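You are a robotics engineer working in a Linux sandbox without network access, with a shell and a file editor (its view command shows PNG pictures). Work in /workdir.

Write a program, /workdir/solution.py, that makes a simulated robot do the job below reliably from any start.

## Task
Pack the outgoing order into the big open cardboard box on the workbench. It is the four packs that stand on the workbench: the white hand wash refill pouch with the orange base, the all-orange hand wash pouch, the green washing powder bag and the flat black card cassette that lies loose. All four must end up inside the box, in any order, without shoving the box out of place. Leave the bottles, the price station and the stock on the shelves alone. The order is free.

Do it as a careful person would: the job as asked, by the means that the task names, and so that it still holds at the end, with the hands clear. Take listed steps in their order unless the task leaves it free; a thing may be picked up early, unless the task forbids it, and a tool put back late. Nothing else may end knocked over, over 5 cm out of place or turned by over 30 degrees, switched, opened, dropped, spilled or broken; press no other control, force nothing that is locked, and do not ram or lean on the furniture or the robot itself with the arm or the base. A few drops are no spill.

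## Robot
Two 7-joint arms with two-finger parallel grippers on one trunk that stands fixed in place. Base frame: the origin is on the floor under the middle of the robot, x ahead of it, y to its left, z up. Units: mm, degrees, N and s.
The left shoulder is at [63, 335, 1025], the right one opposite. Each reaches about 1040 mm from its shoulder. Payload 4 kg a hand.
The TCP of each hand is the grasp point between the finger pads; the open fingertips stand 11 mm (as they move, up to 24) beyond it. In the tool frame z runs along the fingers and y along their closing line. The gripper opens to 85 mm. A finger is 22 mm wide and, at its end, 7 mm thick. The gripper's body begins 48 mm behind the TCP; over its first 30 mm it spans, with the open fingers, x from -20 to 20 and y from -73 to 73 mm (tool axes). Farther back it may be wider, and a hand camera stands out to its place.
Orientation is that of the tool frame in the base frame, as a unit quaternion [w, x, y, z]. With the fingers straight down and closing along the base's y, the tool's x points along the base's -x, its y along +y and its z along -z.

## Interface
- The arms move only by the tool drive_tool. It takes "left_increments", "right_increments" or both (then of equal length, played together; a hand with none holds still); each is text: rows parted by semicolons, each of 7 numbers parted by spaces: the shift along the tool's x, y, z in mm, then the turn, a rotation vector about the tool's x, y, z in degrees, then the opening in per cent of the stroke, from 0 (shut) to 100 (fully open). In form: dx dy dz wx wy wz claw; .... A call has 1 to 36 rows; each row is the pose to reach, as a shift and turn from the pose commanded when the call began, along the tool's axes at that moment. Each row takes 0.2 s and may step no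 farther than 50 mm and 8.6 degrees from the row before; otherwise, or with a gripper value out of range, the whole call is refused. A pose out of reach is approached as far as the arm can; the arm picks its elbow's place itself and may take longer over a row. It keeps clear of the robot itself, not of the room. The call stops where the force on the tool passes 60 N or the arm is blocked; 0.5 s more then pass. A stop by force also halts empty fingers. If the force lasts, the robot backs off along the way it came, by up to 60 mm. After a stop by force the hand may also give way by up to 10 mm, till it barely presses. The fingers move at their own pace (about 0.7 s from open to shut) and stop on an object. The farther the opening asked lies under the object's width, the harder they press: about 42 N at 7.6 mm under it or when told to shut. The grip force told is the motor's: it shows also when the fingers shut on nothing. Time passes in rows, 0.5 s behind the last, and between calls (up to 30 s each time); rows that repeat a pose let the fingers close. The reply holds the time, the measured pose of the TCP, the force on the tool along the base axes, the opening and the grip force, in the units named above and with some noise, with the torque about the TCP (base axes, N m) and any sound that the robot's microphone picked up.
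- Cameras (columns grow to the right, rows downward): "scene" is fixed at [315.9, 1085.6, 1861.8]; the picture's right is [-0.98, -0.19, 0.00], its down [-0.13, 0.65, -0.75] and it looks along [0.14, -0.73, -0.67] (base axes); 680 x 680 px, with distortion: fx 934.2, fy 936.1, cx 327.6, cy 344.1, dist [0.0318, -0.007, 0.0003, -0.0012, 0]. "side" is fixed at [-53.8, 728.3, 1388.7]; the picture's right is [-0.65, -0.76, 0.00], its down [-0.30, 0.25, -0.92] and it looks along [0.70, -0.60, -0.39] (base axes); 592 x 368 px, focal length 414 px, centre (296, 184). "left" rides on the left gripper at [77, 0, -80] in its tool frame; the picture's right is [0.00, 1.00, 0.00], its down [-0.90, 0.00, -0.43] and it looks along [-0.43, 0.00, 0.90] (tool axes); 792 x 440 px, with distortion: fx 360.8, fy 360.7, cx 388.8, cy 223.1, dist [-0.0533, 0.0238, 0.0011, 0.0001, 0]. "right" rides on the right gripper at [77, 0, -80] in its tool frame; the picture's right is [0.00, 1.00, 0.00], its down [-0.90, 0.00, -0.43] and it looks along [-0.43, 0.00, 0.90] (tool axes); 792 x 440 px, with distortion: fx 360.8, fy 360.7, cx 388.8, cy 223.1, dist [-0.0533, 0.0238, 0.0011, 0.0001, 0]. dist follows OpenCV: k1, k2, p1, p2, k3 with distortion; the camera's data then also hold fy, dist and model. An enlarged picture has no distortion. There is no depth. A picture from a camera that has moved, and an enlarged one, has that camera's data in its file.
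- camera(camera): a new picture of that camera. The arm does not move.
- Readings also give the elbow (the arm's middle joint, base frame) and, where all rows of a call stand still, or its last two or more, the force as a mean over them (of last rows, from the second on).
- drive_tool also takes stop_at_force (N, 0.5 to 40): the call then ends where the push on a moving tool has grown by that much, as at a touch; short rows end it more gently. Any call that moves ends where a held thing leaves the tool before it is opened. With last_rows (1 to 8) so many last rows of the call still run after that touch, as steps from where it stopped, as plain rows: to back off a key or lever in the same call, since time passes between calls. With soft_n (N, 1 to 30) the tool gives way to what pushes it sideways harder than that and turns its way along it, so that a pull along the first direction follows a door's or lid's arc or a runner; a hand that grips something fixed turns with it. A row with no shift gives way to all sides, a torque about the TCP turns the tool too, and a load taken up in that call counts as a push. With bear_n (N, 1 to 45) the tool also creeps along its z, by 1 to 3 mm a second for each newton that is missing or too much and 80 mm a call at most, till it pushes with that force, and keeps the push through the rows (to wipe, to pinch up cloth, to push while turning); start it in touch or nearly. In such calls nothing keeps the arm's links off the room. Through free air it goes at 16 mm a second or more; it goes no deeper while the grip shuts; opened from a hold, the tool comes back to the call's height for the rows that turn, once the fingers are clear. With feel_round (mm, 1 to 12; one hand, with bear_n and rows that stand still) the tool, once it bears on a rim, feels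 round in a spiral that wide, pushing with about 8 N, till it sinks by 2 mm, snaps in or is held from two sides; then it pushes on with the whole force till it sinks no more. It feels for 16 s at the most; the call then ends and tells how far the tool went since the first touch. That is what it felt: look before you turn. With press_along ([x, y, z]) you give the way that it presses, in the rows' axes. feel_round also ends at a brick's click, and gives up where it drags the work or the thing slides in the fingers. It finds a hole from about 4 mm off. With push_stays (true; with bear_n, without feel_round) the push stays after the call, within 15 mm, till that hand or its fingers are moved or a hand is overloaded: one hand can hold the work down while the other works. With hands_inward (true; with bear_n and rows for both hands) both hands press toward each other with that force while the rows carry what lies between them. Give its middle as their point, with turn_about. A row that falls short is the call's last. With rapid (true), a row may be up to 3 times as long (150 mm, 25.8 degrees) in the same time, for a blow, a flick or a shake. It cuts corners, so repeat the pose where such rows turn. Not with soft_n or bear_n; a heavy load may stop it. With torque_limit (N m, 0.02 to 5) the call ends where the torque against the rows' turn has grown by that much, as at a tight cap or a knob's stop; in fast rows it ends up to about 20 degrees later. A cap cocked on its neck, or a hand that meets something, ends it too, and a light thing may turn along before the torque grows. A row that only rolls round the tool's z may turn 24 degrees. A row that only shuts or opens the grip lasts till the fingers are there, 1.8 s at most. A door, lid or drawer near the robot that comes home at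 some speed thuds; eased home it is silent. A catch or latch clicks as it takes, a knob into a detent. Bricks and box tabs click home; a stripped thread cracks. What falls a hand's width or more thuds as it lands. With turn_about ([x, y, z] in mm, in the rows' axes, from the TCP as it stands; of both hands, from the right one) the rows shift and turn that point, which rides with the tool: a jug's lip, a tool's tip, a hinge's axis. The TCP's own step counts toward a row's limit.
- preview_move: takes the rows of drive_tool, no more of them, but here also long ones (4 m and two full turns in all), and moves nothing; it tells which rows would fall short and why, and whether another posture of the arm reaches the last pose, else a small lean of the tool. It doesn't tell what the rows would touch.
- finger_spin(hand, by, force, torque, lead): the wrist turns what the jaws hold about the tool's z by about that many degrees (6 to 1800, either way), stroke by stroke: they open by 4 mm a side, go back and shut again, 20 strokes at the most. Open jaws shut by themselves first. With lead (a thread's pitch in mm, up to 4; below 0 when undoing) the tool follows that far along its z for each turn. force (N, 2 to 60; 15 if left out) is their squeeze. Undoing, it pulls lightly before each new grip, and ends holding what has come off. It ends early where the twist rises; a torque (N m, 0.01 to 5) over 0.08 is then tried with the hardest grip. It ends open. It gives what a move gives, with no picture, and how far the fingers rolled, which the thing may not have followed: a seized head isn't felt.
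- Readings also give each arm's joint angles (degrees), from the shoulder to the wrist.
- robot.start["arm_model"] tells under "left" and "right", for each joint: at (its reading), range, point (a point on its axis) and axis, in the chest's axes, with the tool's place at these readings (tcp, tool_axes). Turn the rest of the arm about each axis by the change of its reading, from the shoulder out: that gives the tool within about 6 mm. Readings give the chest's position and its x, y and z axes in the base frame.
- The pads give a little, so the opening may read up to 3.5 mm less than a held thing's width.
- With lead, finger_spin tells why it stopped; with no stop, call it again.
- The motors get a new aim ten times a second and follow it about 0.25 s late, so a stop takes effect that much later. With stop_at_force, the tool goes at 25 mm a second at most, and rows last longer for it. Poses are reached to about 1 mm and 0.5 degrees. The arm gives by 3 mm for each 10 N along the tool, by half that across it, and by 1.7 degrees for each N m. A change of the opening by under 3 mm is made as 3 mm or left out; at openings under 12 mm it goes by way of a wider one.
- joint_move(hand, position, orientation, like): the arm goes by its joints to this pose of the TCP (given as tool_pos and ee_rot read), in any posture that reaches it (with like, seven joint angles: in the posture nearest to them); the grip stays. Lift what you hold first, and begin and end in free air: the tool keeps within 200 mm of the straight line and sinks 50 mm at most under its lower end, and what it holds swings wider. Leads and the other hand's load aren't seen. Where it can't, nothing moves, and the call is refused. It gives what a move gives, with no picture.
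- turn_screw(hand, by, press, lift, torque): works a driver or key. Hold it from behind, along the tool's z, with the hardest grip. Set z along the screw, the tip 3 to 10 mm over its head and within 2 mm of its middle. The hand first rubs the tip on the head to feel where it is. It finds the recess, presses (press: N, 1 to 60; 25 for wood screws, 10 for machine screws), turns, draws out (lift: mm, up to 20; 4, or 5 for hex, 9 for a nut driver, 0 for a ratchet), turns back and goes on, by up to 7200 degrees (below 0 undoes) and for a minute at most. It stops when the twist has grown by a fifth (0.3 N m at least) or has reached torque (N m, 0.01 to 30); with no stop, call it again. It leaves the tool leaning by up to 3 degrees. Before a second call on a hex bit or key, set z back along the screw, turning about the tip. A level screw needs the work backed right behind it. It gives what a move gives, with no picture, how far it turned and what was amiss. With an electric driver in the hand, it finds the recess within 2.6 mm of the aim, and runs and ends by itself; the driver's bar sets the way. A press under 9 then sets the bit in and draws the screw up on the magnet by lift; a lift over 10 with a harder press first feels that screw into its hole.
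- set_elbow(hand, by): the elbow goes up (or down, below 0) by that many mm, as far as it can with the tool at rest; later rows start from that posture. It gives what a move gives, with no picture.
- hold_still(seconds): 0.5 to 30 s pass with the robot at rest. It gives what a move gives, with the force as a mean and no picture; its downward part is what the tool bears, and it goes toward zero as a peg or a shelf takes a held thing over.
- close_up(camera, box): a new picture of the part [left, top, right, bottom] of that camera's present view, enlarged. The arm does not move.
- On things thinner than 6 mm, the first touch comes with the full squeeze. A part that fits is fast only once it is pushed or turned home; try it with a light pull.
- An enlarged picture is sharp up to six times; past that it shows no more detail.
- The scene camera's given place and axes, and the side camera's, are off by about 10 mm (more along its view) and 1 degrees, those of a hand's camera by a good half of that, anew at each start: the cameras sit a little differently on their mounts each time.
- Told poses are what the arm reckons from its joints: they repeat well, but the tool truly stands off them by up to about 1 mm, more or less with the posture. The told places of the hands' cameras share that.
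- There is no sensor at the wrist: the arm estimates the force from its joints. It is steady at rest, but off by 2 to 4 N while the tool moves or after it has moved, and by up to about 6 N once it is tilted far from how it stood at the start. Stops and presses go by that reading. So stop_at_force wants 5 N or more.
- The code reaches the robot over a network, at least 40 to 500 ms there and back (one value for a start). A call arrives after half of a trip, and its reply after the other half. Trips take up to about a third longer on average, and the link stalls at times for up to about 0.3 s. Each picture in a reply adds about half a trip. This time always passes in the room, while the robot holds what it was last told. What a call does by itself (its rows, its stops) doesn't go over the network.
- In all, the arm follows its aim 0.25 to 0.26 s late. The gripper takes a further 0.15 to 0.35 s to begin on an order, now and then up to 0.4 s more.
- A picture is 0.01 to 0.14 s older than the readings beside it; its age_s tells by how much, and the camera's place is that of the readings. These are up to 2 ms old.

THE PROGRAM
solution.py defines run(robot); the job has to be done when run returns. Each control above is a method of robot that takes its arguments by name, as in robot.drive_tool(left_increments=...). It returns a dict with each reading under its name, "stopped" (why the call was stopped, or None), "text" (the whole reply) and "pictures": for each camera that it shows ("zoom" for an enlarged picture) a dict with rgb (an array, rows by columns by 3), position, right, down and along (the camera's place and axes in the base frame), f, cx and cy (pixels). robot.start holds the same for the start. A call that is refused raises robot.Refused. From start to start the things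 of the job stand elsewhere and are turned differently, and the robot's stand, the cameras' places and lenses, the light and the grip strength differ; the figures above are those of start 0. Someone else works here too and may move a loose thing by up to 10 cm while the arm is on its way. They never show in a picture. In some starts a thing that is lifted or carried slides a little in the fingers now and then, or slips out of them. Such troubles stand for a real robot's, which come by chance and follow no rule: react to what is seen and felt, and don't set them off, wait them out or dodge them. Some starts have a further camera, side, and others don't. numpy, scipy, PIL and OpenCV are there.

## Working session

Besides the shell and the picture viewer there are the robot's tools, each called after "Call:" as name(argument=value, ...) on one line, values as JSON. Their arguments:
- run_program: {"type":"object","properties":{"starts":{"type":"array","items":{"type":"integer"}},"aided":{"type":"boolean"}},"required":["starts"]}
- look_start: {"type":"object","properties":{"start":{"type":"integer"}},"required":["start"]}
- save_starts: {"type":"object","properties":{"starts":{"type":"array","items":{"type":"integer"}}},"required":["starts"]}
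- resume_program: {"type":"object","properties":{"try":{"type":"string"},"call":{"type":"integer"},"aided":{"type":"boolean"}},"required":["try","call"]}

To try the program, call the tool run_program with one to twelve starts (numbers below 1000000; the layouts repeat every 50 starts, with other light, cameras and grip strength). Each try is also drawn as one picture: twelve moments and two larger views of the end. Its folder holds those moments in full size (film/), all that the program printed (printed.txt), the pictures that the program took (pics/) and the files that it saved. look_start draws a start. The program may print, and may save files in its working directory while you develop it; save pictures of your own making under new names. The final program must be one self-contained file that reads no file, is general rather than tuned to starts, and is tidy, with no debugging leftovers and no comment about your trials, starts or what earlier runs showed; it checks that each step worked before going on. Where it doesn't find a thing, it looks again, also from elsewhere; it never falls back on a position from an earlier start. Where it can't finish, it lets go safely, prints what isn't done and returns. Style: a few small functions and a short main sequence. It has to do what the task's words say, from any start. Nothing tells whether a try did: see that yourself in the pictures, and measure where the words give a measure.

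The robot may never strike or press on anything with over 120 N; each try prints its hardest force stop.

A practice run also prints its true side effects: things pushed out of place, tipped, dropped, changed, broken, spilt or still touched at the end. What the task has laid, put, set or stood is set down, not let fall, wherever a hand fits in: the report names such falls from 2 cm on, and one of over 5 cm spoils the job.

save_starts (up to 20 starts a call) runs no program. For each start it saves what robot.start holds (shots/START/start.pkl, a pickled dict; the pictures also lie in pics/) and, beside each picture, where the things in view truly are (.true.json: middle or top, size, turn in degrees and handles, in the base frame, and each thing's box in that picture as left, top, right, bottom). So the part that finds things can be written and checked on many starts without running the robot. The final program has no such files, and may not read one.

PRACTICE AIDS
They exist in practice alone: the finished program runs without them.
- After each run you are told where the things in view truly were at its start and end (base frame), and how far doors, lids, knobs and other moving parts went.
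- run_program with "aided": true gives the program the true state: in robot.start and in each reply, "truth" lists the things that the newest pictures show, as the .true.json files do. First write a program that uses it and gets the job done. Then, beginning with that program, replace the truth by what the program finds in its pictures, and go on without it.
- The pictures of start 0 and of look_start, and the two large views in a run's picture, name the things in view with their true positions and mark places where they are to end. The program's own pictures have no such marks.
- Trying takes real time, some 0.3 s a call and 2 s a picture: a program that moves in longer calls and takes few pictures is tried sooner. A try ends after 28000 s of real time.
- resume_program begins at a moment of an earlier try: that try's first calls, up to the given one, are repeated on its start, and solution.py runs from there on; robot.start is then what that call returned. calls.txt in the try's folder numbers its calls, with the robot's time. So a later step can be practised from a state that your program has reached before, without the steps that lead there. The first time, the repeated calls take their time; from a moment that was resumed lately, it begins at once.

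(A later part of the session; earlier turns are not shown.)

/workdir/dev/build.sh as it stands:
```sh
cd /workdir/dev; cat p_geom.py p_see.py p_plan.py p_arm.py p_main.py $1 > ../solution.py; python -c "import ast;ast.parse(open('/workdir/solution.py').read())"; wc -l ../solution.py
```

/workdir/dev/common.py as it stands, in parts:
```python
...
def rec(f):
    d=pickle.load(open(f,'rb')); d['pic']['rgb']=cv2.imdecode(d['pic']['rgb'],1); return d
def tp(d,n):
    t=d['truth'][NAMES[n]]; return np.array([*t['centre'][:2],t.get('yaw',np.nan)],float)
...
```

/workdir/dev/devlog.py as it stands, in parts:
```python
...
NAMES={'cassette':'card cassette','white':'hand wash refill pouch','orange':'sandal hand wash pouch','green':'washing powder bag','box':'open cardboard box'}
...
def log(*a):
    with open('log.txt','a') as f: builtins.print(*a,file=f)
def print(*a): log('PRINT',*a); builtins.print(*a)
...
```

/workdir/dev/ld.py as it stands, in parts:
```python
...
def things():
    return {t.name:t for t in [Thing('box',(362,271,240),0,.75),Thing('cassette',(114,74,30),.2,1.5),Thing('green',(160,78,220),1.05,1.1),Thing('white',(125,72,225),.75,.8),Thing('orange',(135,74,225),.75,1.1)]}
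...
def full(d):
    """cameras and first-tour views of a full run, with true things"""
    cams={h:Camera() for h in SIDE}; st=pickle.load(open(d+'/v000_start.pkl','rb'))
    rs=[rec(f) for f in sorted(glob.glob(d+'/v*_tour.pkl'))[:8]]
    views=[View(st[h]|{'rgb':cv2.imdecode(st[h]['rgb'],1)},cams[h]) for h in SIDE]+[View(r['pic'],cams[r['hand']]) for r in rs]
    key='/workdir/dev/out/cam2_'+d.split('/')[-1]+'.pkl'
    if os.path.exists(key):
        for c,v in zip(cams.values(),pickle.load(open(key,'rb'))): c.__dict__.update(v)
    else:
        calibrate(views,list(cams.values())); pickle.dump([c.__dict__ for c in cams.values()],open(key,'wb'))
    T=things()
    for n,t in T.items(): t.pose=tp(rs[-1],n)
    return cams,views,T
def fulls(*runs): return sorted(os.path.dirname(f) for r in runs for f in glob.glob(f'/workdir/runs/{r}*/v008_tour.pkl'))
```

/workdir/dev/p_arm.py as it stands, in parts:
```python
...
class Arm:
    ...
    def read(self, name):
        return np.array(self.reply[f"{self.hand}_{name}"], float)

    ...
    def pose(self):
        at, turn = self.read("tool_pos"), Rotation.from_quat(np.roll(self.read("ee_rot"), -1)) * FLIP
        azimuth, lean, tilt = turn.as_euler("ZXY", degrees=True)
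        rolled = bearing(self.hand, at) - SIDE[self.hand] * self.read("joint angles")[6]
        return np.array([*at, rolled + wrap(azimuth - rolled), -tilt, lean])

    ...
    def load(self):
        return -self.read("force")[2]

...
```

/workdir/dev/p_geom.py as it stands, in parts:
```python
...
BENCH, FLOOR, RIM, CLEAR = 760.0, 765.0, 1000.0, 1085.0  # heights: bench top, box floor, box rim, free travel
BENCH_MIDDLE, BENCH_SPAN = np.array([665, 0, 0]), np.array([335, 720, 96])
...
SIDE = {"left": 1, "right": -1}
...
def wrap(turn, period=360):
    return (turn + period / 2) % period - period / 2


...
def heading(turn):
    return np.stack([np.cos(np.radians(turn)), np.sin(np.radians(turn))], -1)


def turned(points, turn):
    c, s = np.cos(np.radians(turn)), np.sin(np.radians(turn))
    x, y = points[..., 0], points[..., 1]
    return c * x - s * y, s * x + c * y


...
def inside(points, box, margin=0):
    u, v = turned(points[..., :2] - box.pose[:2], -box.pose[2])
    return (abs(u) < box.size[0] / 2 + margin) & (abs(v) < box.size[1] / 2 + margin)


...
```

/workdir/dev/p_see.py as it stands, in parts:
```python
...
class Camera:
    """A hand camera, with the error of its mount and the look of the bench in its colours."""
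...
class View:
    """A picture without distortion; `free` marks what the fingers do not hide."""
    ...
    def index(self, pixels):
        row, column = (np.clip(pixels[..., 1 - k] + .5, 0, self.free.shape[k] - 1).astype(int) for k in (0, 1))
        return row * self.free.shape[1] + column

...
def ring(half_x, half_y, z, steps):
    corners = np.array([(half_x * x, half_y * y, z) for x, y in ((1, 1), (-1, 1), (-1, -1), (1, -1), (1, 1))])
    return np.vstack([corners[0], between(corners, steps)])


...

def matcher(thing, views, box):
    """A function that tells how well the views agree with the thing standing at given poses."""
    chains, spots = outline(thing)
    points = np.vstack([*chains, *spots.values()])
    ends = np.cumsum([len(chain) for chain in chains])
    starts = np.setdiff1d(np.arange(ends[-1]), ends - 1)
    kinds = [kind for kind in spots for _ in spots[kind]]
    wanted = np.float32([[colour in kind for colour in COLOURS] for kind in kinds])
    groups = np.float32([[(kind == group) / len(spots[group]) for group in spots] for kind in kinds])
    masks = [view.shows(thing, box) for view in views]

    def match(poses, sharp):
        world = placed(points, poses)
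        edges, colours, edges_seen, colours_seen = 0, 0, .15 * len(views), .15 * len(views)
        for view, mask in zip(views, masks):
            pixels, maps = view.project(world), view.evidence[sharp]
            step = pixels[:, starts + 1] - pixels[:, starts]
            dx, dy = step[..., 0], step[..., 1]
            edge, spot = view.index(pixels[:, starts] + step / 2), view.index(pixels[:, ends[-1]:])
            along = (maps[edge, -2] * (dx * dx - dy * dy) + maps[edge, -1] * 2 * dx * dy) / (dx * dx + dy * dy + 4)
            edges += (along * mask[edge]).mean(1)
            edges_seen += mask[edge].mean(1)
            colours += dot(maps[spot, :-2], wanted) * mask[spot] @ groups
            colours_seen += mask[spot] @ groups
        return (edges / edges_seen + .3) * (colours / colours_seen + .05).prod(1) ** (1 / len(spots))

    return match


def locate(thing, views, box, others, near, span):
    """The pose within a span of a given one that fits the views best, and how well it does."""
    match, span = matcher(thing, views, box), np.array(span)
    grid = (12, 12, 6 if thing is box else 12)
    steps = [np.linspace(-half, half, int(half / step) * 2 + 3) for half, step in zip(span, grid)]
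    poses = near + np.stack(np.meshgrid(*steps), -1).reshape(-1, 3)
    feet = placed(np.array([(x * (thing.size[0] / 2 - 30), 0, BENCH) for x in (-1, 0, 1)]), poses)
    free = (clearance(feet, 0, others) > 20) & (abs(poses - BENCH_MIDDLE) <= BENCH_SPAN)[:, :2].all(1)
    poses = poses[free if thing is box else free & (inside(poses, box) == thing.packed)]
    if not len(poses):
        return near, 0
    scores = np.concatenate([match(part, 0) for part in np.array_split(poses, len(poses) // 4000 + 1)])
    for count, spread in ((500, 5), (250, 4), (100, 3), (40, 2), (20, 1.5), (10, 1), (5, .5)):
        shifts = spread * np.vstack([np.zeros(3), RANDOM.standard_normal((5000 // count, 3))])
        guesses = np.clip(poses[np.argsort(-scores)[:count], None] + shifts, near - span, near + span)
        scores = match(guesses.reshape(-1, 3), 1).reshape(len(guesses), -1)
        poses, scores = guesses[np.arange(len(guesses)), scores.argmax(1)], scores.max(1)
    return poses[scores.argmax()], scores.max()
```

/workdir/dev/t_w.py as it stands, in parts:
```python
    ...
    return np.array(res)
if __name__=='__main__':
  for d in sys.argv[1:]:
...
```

View /workdir/dev/out/w.png

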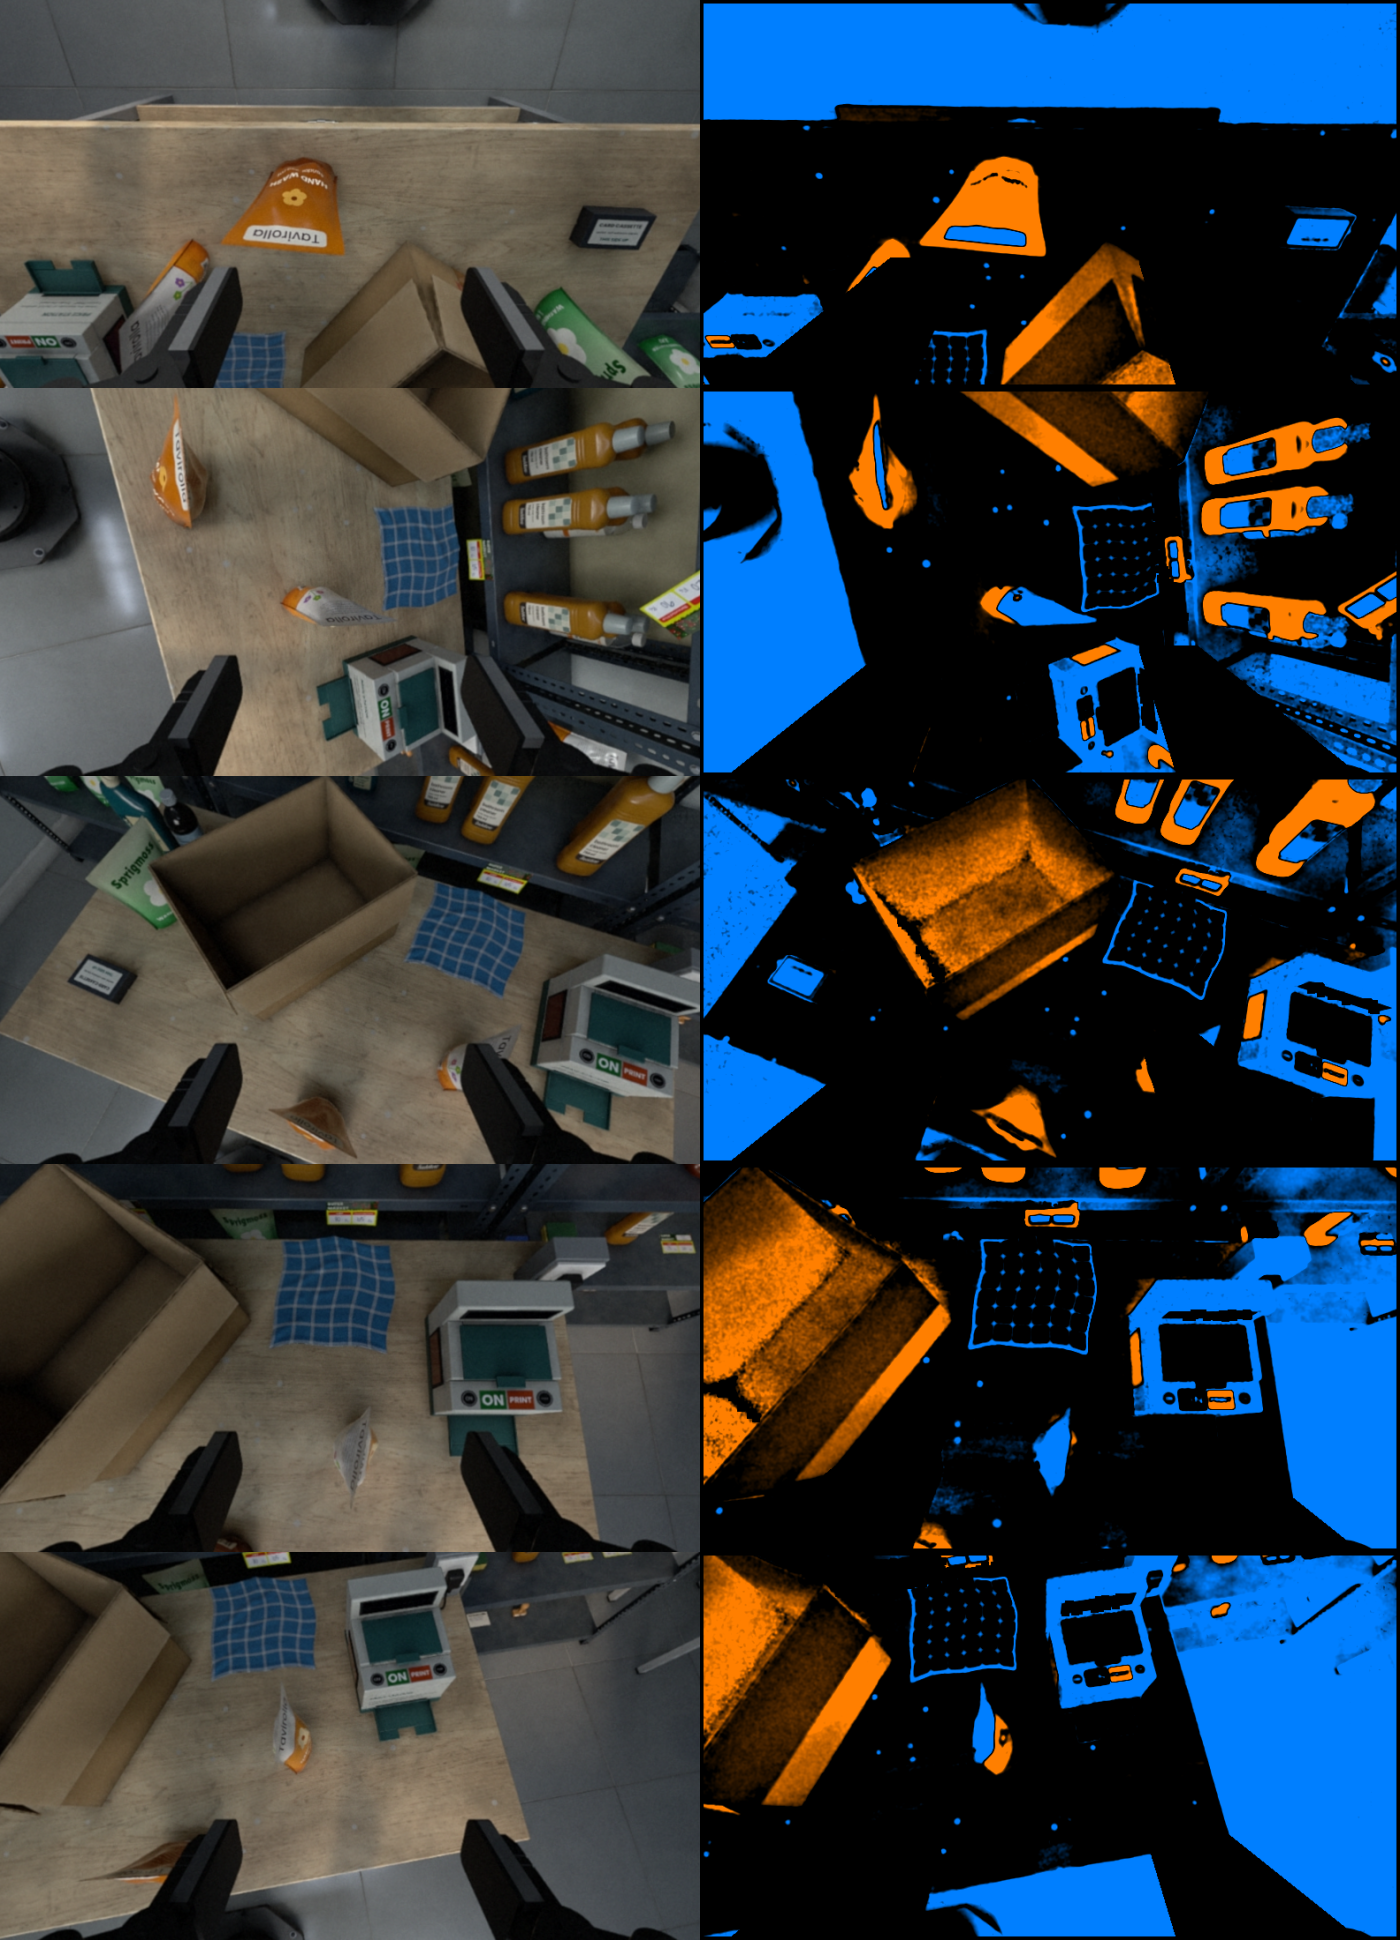

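```bash
cd /workdir/dev; cat > t_sep.py <<'E'
from ld import *
import re,itertools
def tours(d):
    fs=sorted(glob.glob(d+'/v0*_*.pkl')); fs=[f for f in fs if 'start.pkl' not in f]
    cams={h:Camera() for h in SIDE}
    for f in fs[8:]:
        r=pickle.load(open(f,'rb')); cams[r['hand']].offset,cams[r['hand']].wood=r['cam']
    if not all(c.wood.any() for c in cams.values()): return
    ts=[f for f in fs if f.endswith('_tour.pkl')]; st=pickle.load(open(d+'/v000_start.pkl','rb'))
    for k in range(0,len(ts)-7,8):
        rs=[rec(f) for f in ts[k:k+8]]; views=[View(r['pic'],cams[r['hand']]) for r in rs]
        if k==0: views+=[View(st[h]|{'rgb':cv2.imdecode(st[h]['rgb'],1)},cams[h]) for h in SIDE]
        T=things()
        try:
            for n,t in T.items(): t.pose=tp(rs[-1],n); t.z=rs[-1]['truth'][NAMES[n]]['centre'][2]
        except KeyError: continue
        yield k,views,T
_outline=outline
VAR={'ring':0,'sat':0}
def outline(thing):
    ch,sp=_outline(thing)
    if VAR['ring'] and thing.name!='box' and thing.soft and not thing.packed:
        sp=sp|{'card':ring(thing.size[0]/2+VAR['ring']-20,thing.size[1]/2+VAR['ring'],BENCH,2)[1:]}
    return ch,sp
src=open('p_see.py').read(); src=src[src.index('def matcher'):src.index('def locate')]
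exec(src.replace("edges += (along * mask[edge]).mean(1)","edges += (((VAR['sat']*np.tanh(along/VAR['sat'])) if VAR['sat'] else along) * mask[edge]).mean(1)"))
if __name__=='__main__':
    ds=fulls('04','05','06'); seen={}
    for d in ds: seen[d.split('start')[1]]=d
    ds=sorted(seen.values())+[d for d in ds if d.endswith('start18') and d not in seen.values()][:2]
    ds=ds[int(sys.argv[1])::2]; out=[]
    for d in ds:
        for k,views,T in tours(d):
            for n in ('white',):
                t=T[n]
                if inside(t.pose,T['box']) or t.z<860 or np.isnan(t.pose[2]): continue
                row=[]
                for VAR['ring'],VAR['sat'] in ((0,0),(35,0),(0,2),(35,2)):
                    a=locate(t,views,T['box'],[],t.pose,(15,15,10))[1]
                    p,b=locate(t,views,T['box'],[x for x in T.values() if not np.isnan(x.pose[2])],BENCH_MIDDLE,BENCH_SPAN)
                    row+=[a,b]
                print(d.split('/')[-1],k,n,np.array(row),p.round(),flush=True)
E
export OMP_NUM_THREADS=1; (python t_sep.py 0 > out/sep0.txt 2>&1 & python t_sep.py 1 > out/sep1.txt 2>&1; wait); cat out/sep0.txt out/sep1.txt | python -c "
import sys,re,numpy as np
np.set_printoptions(precision=2,suppress=True,linewidth=200)
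L=[l for l in sys.stdin if '[' in l]
A=np.array([[float(x) for x in re.search(r'\[([^\]]*)\]',l)[1].split()] for l in L]); print(len(A))
r=A[:,0::2]/A[:,1::2]; print('true',np.percentile(A[:,0::2],[0,10,50],axis=0)); print('false',np.percentile(A[:,1::2],[50,90,100],axis=0)); print('ratio',np.percentile(r,[0,5,10,50],axis=0))
for i in np.argsort(r[:,0])[:10]: print(L[i].rstrip())
"
```

```text
Still running in the background as job /tmp/bash_jobs.1000/e5ce9bb37940 (pid 17226).
```

```bash
cat /tmp/bash_jobs.1000/e5ce9bb37940/stdout /tmp/bash_jobs.1000/e5ce9bb37940/stderr
```

```text
75
true [[0.5  0.5  0.5  0.5 ]
 [0.54 0.54 0.54 0.54]
 [1.13 1.13 1.13 1.13]]
false [[0.4  0.4  0.4  0.4 ]
 [0.46 0.46 0.46 0.46]
 [0.56 0.56 0.56 0.56]]
ratio [[0.95 0.95 0.95 0.95]
 [1.3  1.28 1.3  1.3 ]
 [1.34 1.34 1.35 1.34]
 [2.74 2.74 2.74 2.74]]
067_start118 8 white [0.53 0.56 0.53 0.56 0.53 0.56 0.53 0.56] [ 892. -558.   90.]
066_start113 8 white [0.68 0.55 0.69 0.55 0.69 0.56 0.68 0.56] [ 893. -581.  -90.]
045_start18 24 white [0.61 0.49 0.61 0.48 0.61 0.48 0.62 0.48] [ 908. -569.  -89.]
052_start20 0 white [0.58 0.45 0.58 0.45 0.58 0.45 0.58 0.45] [ 821. -556.   -2.]
047_start18 8 white [0.52 0.4  0.51 0.4  0.52 0.4  0.52 0.4 ] [ 918. -577.  -91.]
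047_start18 16 white [0.63 0.48 0.63 0.48 0.63 0.48 0.64 0.48] [ 908. -569.  -89.]
045_start18 8 white [0.5  0.38 0.5  0.38 0.5  0.38 0.5  0.38] [ 905. -560.  -89.]
067_start118 0 white [0.56 0.42 0.56 0.42 0.56 0.42 0.56 0.42] [ 887. -582.   91.]
051_start18 0 white [0.55 0.41 0.55 0.41 0.55 0.4  0.55 0.41] [ 896. -563.  -94.]
047_start18 0 white [0.53 0.38 0.53 0.38 0.54 0.38 0.53 0.38] [ 897. -562.   86.]
```

```bash
cd /workdir/dev; python - <<'E'
s=open('t_sep.py').read()
s=s.replace("from ld import *\n","exec(open('/workdir/dev/ld.py').read())\n")
s=s.replace("    ds=ds[int(sys.argv[1])::2]","    if len(sys.argv)>2: ds=[d for d in ds if d.split('/')[-1] in sys.argv[2:]]\n    ds=ds[int(sys.argv[1])::2]")
open('t_sep.py','w').write(s)
E
cat > sepsum.py <<'E'
import sys,re,numpy as np
np.set_printoptions(precision=2,suppress=True,linewidth=200)
L=[l for l in sys.stdin if '[' in l]
A=np.array([[float(x) for x in re.search(r'\[([^\]]*)\]',l)[1].split()] for l in L]); print(len(A))
r=A[:,0::2]/A[:,1::2]; print('true',np.percentile(A[:,0::2],[0,10,50],axis=0)); print('false',np.percentile(A[:,1::2],[50,90,100],axis=0)); print('ratio',np.percentile(r,[0,5,10,50],axis=0))
for i in np.argsort(r[:,0])[:14]: print(L[i].rstrip())
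E
cp out/sep0.txt out/sepA0.txt; cp out/sep1.txt out/sepA1.txt
H="067_start118 066_start113 045_start18 052_start20 051_start18 058_start1 054_start27 058_start30"
export OMP_NUM_THREADS=1; (python t_sep.py 0 $H > out/sep0.txt 2>&1 & python t_sep.py 1 $H > out/sep1.txt 2>&1; wait); cat out/sep0.txt out/sep1.txt | python sepsum.py
```

```text
16
true [[0.5  0.55 0.43 0.48]
 [0.52 0.57 0.45 0.48]
 [0.59 0.66 0.49 0.54]]
false [[0.4  0.41 0.3  0.31]
 [0.52 0.53 0.34 0.36]
 [0.56 0.57 0.37 0.39]]
ratio [[0.95 1.04 1.16 1.3 ]
 [1.15 1.24 1.31 1.44]
 [1.24 1.35 1.39 1.55]
 [1.44 1.54 1.56 1.65]]
067_start118 8 white [0.53 0.56 0.59 0.57 0.43 0.37 0.48 0.37] [ 891. -559.  -91.]
066_start113 8 white [0.68 0.56 0.75 0.54 0.48 0.34 0.53 0.33] [ 893. -575.   90.]
045_start18 24 white [0.61 0.48 0.67 0.51 0.54 0.35 0.59 0.36] [ 908. -569.   91.]
052_start20 0 white [0.58 0.45 0.64 0.44 0.45 0.33 0.49 0.33] [ 821. -555.   -2.]
045_start18 8 white [0.5  0.38 0.55 0.39 0.45 0.29 0.49 0.3 ] [ 903. -556.   94.]
067_start118 0 white [0.56 0.42 0.61 0.41 0.47 0.33 0.5  0.31] [ 886. -582.   92.]
051_start18 0 white [0.55 0.4  0.59 0.4  0.48 0.31 0.51 0.31] [ 897. -563.   87.]
045_start18 0 white [0.54 0.38 0.58 0.38 0.47 0.3  0.5  0.3 ] [ 896. -564.   86.]
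045_start18 16 white [0.51 0.35 0.56 0.34 0.44 0.29 0.48 0.29] [ 855. -571.  -90.]
045_start18 32 white [0.57 0.39 0.62 0.4  0.5  0.3  0.54 0.31] [ 905. -582.  -87.]
054_start27 0 white [0.78 0.45 0.8  0.44 0.6  0.31 0.61 0.29] [ 895. -564.  -90.]
067_start118 16 white [0.73 0.39 0.76 0.41 0.57 0.31 0.59 0.32] [ 899. -582.  -74.]
058_start1 0 white [0.75 0.4  0.76 0.37 0.62 0.3  0.63 0.28] [ 888. -642.  -89.]
058_start30 8 white [0.84 0.37 0.85 0.37 0.62 0.28 0.63 0.27] [ 740. -438.   24.]
```

```bash
cd /workdir/dev; cat > t_sep2.py <<'E'
exec(open('/workdir/dev/t_sep.py').read().split("if __name__")[0])
def pairs(d,tags=('inspect',)):
    """logged locate calls with their views"""
    for l in open(d+'/log.txt'):
        m=re.match(r'  loc v(\d+) (\w+)( IN)? n=(\d+) (\[[^\]]*\]) s=(\S+) was (None|\[[^\]]*\])',l)
        if m and int(m[4])<=2:
            fs=[glob.glob(f'{d}/v{k:03d}_*.pkl') for k in range(int(m[1])-int(m[4])+1,int(m[1])+1)]
            if all(fs) and fs[-1][0][:-4].split('/')[-1][5:] in tags:
                yield m[2],bool(m[3]),np.array(m[5][1:-1].split(),float),float(m[6]),[f[0] for f in fs]
def mk(fs):
    rs=[rec(f) for f in fs]; c=Camera(); c.offset,c.wood=rs[0]['cam']; T=things()
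    for n,p,k in rs[-1]['things']: T[n].pose,T[n].packed=p,k
    return [View(r['pic'],c) for r in rs],T,rs[-1]
if __name__=='__main__':
    ds=fulls('05','06')[int(sys.argv[1])::2]
    for d in ds:
        for n,_,p,s,fs in pairs(d):
            if n!='white' or s>1.45: continue
            views,T,r=mk(fs); t=tp(r,n); row=[];err=[]
            for VAR['ring'],VAR['sat'] in ((0,0),(35,0),(0,2),(35,2),(35,1.2)):
                q,a=locate(T[n],views,T['box'],[],p,(15,15,10)); row.append(a); err.append(np.hypot(*(q-t)[:2]))
            print(d.split('/')[-1],np.array(row),np.array(err).round(),flush=True)
E
export OMP_NUM_THREADS=1; (python t_sep2.py 0 > out/sep0.txt 2>&1 & python t_sep2.py 1 > out/sep1.txt 2>&1; wait); cat out/sep0.txt out/sep1.txt | sort -t'[' -k2
```

```text
067_start118 [0.63 0.66 0.36 0.38 0.28] [296. 296. 296. 296. 296.]
067_start118 [0.71 0.71 0.38 0.39 0.29] [300. 296. 296. 296. 296.]
058_start1 [0.95 0.95 0.7  0.71 0.57] [6. 6. 5. 5. 5.]
057_start30 [0.97 0.98 0.69 0.7  0.56] [6. 3. 5. 4. 4.]
058_start30 [1.04 1.02 0.76 0.74 0.6 ] [4. 3. 4. 4. 4.]
054_start27 [1.04 1.06 0.76 0.77 0.63] [2. 2. 3. 1. 2.]
051_start18 [1.05 1.07 0.73 0.75 0.61] [1. 1. 4. 2. 2.]
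051_start10 [1.08 1.12 0.76 0.77 0.62] [5. 5. 5. 6. 5.]
062_start110 [1.12 1.16 0.78 0.79 0.62] [5. 5. 5. 5. 3.]
051_start35 [1.13 1.13 0.81 0.79 0.64] [0. 0. 1. 1. 1.]
052_start20 [1.13 1.17 0.71 0.73 0.56] [5. 5. 5. 5. 5.]
052_start15 [1.14 1.25 0.75 0.81 0.61] [4. 3. 3. 3. 3.]
054_start34 [1.18 1.2  0.83 0.8  0.64] [2. 2. 3. 3. 3.]
051_start11 [1.21 1.26 0.83 0.86 0.68] [6. 6. 5. 5. 6.]
053_start34 [1.22 1.23 0.82 0.83 0.65] [3. 3. 3. 3. 3.]
061_start65 [1.23 1.33 0.81 0.88 0.66] [5. 5. 5. 4. 4.]
054_start25 [1.25 1.29 0.84 0.84 0.66] [4. 4. 3. 3. 4.]
053_start24 [1.29 1.35 0.83 0.85 0.65] [5. 5. 5. 5. 5.]
067_start118 [1.31 1.27 0.87 0.87 0.7 ] [2. 2. 1. 2. 2.]
061_start89 [1.31 1.3  0.89 0.89 0.69] [4. 4. 3. 3. 3.]
052_start14 [1.31 1.35 0.83 0.85 0.66] [3. 3. 3. 3. 3.]
052_start16 [1.32 1.28 0.95 0.92 0.73] [3. 3. 3. 3. 4.]
053_start29 [1.32 1.31 0.82 0.84 0.65] [5. 1. 1. 1. 2.]
058_start37 [1.32 1.32 0.81 0.81 0.63] [4. 4. 4. 4. 4.]
052_start19 [1.32 1.36 0.84 0.85 0.65] [5. 5. 4. 4. 4.]
052_start23 [1.33 1.35 0.87 0.88 0.68] [5. 5. 5. 5. 5.]
061_start72 [1.34 1.46 0.78 0.84 0.61] [5. 5. 4. 4. 5.]
057_start31 [1.36 1.38 0.82 0.83 0.64] [5. 5. 6. 6. 6.]
058_start36 [1.37 1.42 0.83 0.86 0.64] [5. 5. 5. 5. 5.]
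057_start22 [1.37 1.46 0.79 0.84 0.64] [3. 3. 2. 2. 2.]
067_start117 [1.37 1.48 0.84 0.91 0.67] [5. 5. 5. 5. 4.]
062_start106 [1.38 1.35 0.81 0.79 0.62] [4. 4. 5. 4. 3.]
053_start26 [1.39 1.43 0.85 0.87 0.67] [1. 2. 2. 2. 2.]
054_start32 [1.4  1.4  0.82 0.82 0.62] [5. 3. 5. 3. 3.]
062_start109 [1.4  1.43 0.77 0.83 0.62] [4. 4. 3. 4. 4.]
057_start36 [1.42 1.45 0.82 0.84 0.62] [6. 6. 6. 6. 5.]
067_start116 [1.43 1.38 0.92 0.89 0.7 ] [5. 5. 2. 3. 3.]
058_start39 [1.44 1.47 0.88 0.88 0.66] [3. 2. 2. 2. 3.]
067_start114 [1.44 1.49 0.85 0.86 0.65] [2. 3. 4. 2. 2.]
053_start28 [1.44 1.52 0.88 0.94 0.7 ] [2. 2. 2. 2. 2.]
```

```bash
cd /workdir/dev; cat > t_sep3.py <<'E'
exec(open('/workdir/dev/t_sep2.py').read().split('if __name__==')[0]+'\n')
E
python - <<'E'
a=open('/workdir/dev/t_sep2.py').read()
head=a[:a.index("if __name__=='__main__':\n    ds=fulls('05'")]
open('/workdir/dev/t_sep3.py','w').write(head+'''
ds=fulls('054','057','058','06')+['/workdir/runs/051_start18','/workdir/runs/052_start20','/workdir/runs/051_start10','/workdir/runs/052_start15']
ds=ds[int(sys.argv[1])::2]; res=[]
for d in ds:
    for n,ins,p,s,fs in pairs(d,('inspect','still_there','review')):
        views,T,r=mk(fs); t=tp(r,n); th=replace(T[n],packed=ins); tag=fs[-1][:-4].split('/')[-1][5:]
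        if np.isnan(t[2]): t[2]=p[2]
        good=np.hypot(*(p-t)[:2])<(45 if ins else 15); row=[]
        for VAR['ring'],VAR['sat'] in ((0,0),(35,2)):
            q,a=locate(th,views,T['box'],[],p,(7,7,7)); e=np.r_[turned(q[:2]-t[:2],-t[2]),wrap(q[2]-t[2],180)]
            b=np.nan
            if good and n!='box':
                if tag=='still_there' and th.soft:
                    g=np.random.default_rng(1); b=np.median([locate(th,views,T['box'],[],p+np.r_[heading(g.uniform(0,360))*g.uniform(50,100),0],(7,7,7))[1] for _ in range(3)])
                elif tag=='review':
                    oth=[x for x in T.values() if x.pose is not None and x.name!=n and (x.packed or x.name=='box')]
                    b=locate(th,views,T['box'],oth+[replace(th,pose=p,size=(th.size[0]+30,th.size[1]+30,th.size[2]))],T['box'].pose,(200,200,96))[1] if g0(fs) else np.nan
                else:
                    oth=[x for x in T.values() if x.pose is not None and x.name!=n]
                    b=locate(th,views,T['box'],oth+[replace(th,pose=p,size=(th.size[0]+30,th.size[1]+30,th.size[2]))],p,(120,120,96) if tag=='inspect' else (24,24,24))[1]
            row+=[a,b,*e]
        res.append((d.split('/')[-1],fs[-1].split('/')[-1],tag,n,ins,good,row))
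    pickle.dump(res,open(f'out/sep3_{sys.argv[1]}.pkl','wb'))
'''.replace("ds=fulls('054'","g0=lambda fs:sum(map(ord,fs[-1]))%2==0\nds=fulls('054'"))
E
export OMP_NUM_THREADS=1; (python t_sep3.py 0 > out/sep0.txt 2>&1 & python t_sep3.py 1 > out/sep1.txt 2>&1; wait); cat out/sep0.txt out/sep1.txt
```

```text
(no output)
```

```bash
cd /workdir/dev; cat > s3.py <<'E'
import pickle,numpy as np,collections,warnings
warnings.simplefilter('ignore'); np.set_printoptions(precision=2,suppress=True,linewidth=200)
R=pickle.load(open('out/sep3_0.pkl','rb'))+pickle.load(open('out/sep3_1.pkl','rb')); G=collections.defaultdict(list)
for d,f,tag,n,ins,good,row in R: G[tag,n,good].append(row)
for k in sorted(G):
    A=np.array(G[k]); print(k,len(A))
    for o,nm in ((0,'old'),(5,'new')):
        if k[2]: print('   ',nm,'true',np.percentile(A[:,o],[0,5,50]),'false',np.nanpercentile(A[:,o+1],[50,90,100]),'rms',np.sqrt((A[:,o+2:o+5]**2).mean(0)),'max',abs(A[:,o+2:o+5]).max(0))
        else: print('   ',nm,np.sort(A[:,o]))
E
python s3.py
```

```text
('inspect', 'cassette', np.True_) 68
    old true [2.97 3.15 3.52] false [0.45 0.6  0.75] rms [1.28 1.28 0.5 ] max [4.3  3.81 1.09]
    new true [1.69 1.77 1.81] false [0.33 0.38 0.48] rms [1.27 1.32 0.49] max [4.29 3.83 1.51]
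('inspect', 'green', np.True_) 45
    old true [1.53 1.59 2.36] false [0.43 0.65 0.79] rms [1.5  2.64 0.38] max [3.59 5.57 0.8 ]
    new true [0.87 1.01 1.29] false [0.33 0.41 0.51] rms [1.53 2.57 0.38] max [4.45 5.49 0.87]
('inspect', 'orange', np.True_) 44
    old true [1.79 1.9  2.29] false [0.63 0.81 1.09] rms [1.26 1.45 2.03] max [3.72 3.53 2.83]
    new true [0.92 1.08 1.28] false [0.4  0.49 0.56] rms [1.19 1.43 2.19] max [3.04 3.39 2.79]
('inspect', 'white', np.False_) 2
    old [0.63 0.71]
    new [0.38 0.39]
('inspect', 'white', np.True_) 46
    old true [0.94 1.03 1.42] false [0.33 0.55 0.72] rms [2.69 3.27 2.86] max [5.01 5.04 4.41]
    new true [0.7  0.73 0.87] false [0.27 0.39 0.43] rms [2.4  3.14 2.53] max [4.87 5.38 3.75]
('review', 'box', np.True_) 178
    old true [0. 0. 0.] false [nan nan nan] rms [3.02 3.66 0.35] max [7.71 9.82 0.9 ]
    new true [0. 0. 0.] false [nan nan nan] rms [3.02 3.66 0.35] max [7.71 9.82 0.9 ]
('review', 'cassette', np.False_) 2
    old [0.07 0.25]
    new [0.06 0.18]
('review', 'cassette', np.True_) 173
    old true [1.96 2.23 3.09] false [0.14 0.24 0.37] rms [1.67 1.36 0.66] max [7.01 5.25 1.6 ]
    new true [1.19 1.37 1.72] false [0.11 0.2  0.25] rms [1.7  1.31 0.64] max [6.37 3.32 1.68]
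('review', 'green', np.False_) 1
    old [0.86]
    new [0.66]
('review', 'green', np.True_) 123
    old true [0.31 0.88 1.25] false [0.13 0.21 0.41] rms [7.53 4.14 0.65] max [38.07 14.29  4.94]
    new true [0.23 0.62 0.89] false [0.12 0.2  0.36] rms [7.69 3.96 0.9 ] max [39.23 14.55  4.19]
('review', 'orange', np.False_) 2
    old [0.36 0.73]
    new [0.29 0.56]
('review', 'orange', np.True_) 47
    old true [0.66 0.71 0.94] false [0.18 0.38 0.46] rms [5.7  6.84 0.32] max [26.67 30.7   1.26]
    new true [0.5  0.52 0.7 ] false [0.15 0.28 0.32] rms [5.58 6.82 0.91] max [25.81 30.3   4.38]
('review', 'white', np.False_) 2
    old [0.33 0.98]
    new [0.25 0.59]
('review', 'white', np.True_) 90
    old true [0.4  0.47 0.96] false [0.15 0.4  0.79] rms [8.97 5.05 0.45] max [43.7  30.64  3.05]
    new true [0.27 0.38 0.64] false [0.13 0.3  0.63] rms [8.92 5.04 0.99] max [43.08 30.62  4.93]
('still_there', 'cassette', np.False_) 8
    old [0.15 0.21 0.21 0.34 0.34 0.99 1.09 1.69]
    new [0.1  0.15 0.17 0.21 0.27 0.6  0.61 0.87]
('still_there', 'cassette', np.True_) 104
    old true [1.45 2.12 3.29] false [0. 0. 0.] rms [2.09 0.99 0.36] max [7.28 2.39 1.02]
    new true [0.8  1.05 1.57] false [0. 0. 0.] rms [2.18 1.01 0.39] max [7.27 2.39 0.94]
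('still_there', 'green', np.True_) 41
    old true [1.08 1.17 1.84] false [0.21 0.4  0.58] rms [5.64 2.25 0.51] max [13.17  4.46  1.58]
    new true [0.83 0.85 1.07] false [0.22 0.34 0.37] rms [5.99 2.24 0.58] max [14.15  4.47  1.49]
('still_there', 'orange', np.True_) 40
    old true [0.83 0.89 1.12] false [0.19 0.34 0.41] rms [5.89 2.57 2.72] max [14.37  8.82  5.64]
    new true [0.66 0.66 0.82] false [0.22 0.3  0.4 ] rms [6.19 2.55 2.76] max [12.49  8.82  5.98]
('still_there', 'white', np.True_) 42
    old true [0.54 0.71 0.95] false [0.1  0.16 0.38] rms [7.34 3.68 3.26] max [15.55  6.98  7.92]
    new true [0.5  0.58 0.73] false [0.13 0.17 0.29] rms [7.32 3.63 3.16] max [18.27  7.02  7.94]
```

```bash
cd /workdir/dev; python - <<'E'
a=open('/workdir/dev/t_sep2.py').read()
head=a[:a.index("if __name__=='__main__':\n    ds=fulls('05'")]
open('/workdir/dev/t_sep4.py','w').write(head+'''
_o2=outline
def outline(thing):
    ch,sp=_o2(thing)
    if thing.name=='white' and VAR['v']:
        w=sp['white']; seam,brand=w[:4],w[4:]; k=[x for x in sp if x.startswith('white ')][0]
        if VAR['v']==1: sp=sp|{'white':seam,k:brand+sp[k]}
        if VAR['v']==2: sp=sp|{'white':seam+brand[::3],k:brand[1:3]+sp[k]}
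    return ch,sp
VS=((0,0,0),(35,2,0),(0,2,0),(35,2,1),(35,2,2),(0,2,1))
ds=fulls('054','057','058','06')+['/workdir/runs/051_start18','/workdir/runs/045_start18','/workdir/runs/052_start20','/workdir/runs/051_start10','/workdir/runs/052_start15']
ds=ds[int(sys.argv[1])::2]; res=[]
def both(kind,d,views,T,n,p):
    for m in ('white','orange'):
        row=[]
        for VAR['ring'],VAR['sat'],VAR['v'] in VS:
            row.append(locate(replace(T[m],packed=False),views,T['box'],[],p,(10,10,7))[1])
        res.append((d.split('/')[-1],kind,n,m,row))
for d in ds:
    for n,ins,p,s,fs in pairs(d):
        if n in('white','orange') and s>.9:
            views,T,r=mk(fs); both('close',d,views,T,n,p)
    for k,views,T in tours(d):
        for n in('white','orange'):
            t=T[n]
            if not(inside(t.pose,T['box']) or t.z<860 or np.isnan(t.pose[2])): both('tour',d,views,T,n,t.pose)
    pickle.dump(res,open(f'out/sep4_{sys.argv[1]}.pkl','wb'))
''')
E
cat > s4.py <<'E'
import pickle,numpy as np,collections
np.set_printoptions(precision=2,suppress=True,linewidth=200)
R=pickle.load(open('out/sep4_0.pkl','rb'))+pickle.load(open('out/sep4_1.pkl','rb')); G=collections.defaultdict(list)
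for d,kind,n,m,row in R: G[kind,n,m].append(row)
for k in sorted(G):
    A=np.array(G[k]); print(k[0],'real',k[1],'model',k[2],len(A),*(np.percentile(A,[0,5,50] if k[1]==k[2] else [100,95,50],axis=0)))
for n,m in (('white','orange'),('orange','white')):
    r=np.array(G['tour',n,n])/np.array(G['tour',n,m]); print('ratio on',n,*np.percentile(r,[0,5,50],axis=0))
E
export OMP_NUM_THREADS=1; (python t_sep4.py 0 > out/sep0.txt 2>&1 & python t_sep4.py 1 > out/sep1.txt 2>&1; wait); cat out/sep0.txt out/sep1.txt; python s4.py
```

```text
Still running in the background as job /tmp/bash_jobs.1000/cf7aa6a13679 (pid 17549).
```

```bash
cat /tmp/bash_jobs.1000/cf7aa6a13679/stdout /tmp/bash_jobs.1000/cf7aa6a13679/stderr
```

```text
close real orange model orange 44 [1.79 0.92 1.02 0.92 0.92 1.02] [1.89 1.08 1.26 1.08 1.09 1.27] [2.29 1.29 1.39 1.29 1.29 1.39]
close real orange model white 44 [1.8  1.04 1.02 0.72 0.88 0.7 ] [1.63 1.   0.98 0.7  0.85 0.69] [1.38 0.89 0.88 0.63 0.75 0.61]
close real white model orange 46 [1.5  0.91 0.89 0.91 0.91 0.89] [1.27 0.83 0.75 0.83 0.83 0.74] [0.99 0.67 0.58 0.67 0.67 0.58]
close real white model white 46 [0.94 0.7  0.69 0.71 0.71 0.7 ] [1.02 0.73 0.72 0.73 0.73 0.72] [1.4  0.87 0.84 0.86 0.86 0.83]
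tour real orange model orange 59 [0.46 0.38 0.36 0.38 0.38 0.36] [0.61 0.45 0.41 0.45 0.45 0.41] [0.93 0.72 0.7  0.72 0.72 0.7 ]
tour real orange model white 59 [0.98 0.75 0.72 0.61 0.63 0.56] [0.93 0.72 0.66 0.59 0.58 0.55] [0.68 0.57 0.53 0.48 0.49 0.42]
tour real white model orange 58 [1.45 0.89 0.91 0.9  0.9  0.91] [1.31 0.84 0.86 0.84 0.84 0.86] [0.79 0.61 0.54 0.61 0.61 0.53]
tour real white model white 58 [0.5  0.48 0.43 0.47 0.48 0.42] [0.54 0.49 0.45 0.48 0.49 0.44] [1.15 0.8  0.79 0.79 0.8  0.78]
ratio on white [1.11 1.08 1.11 1.07 1.08 1.1 ] [1.14 1.14 1.16 1.11 1.12 1.17] [1.45 1.28 1.47 1.26 1.27 1.44]
ratio on orange [0.98 0.99 0.96 1.1  1.12 1.08] [1.07 1.03 1.08 1.19 1.15 1.24] [1.35 1.27 1.32 1.51 1.48 1.63]
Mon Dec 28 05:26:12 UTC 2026
```

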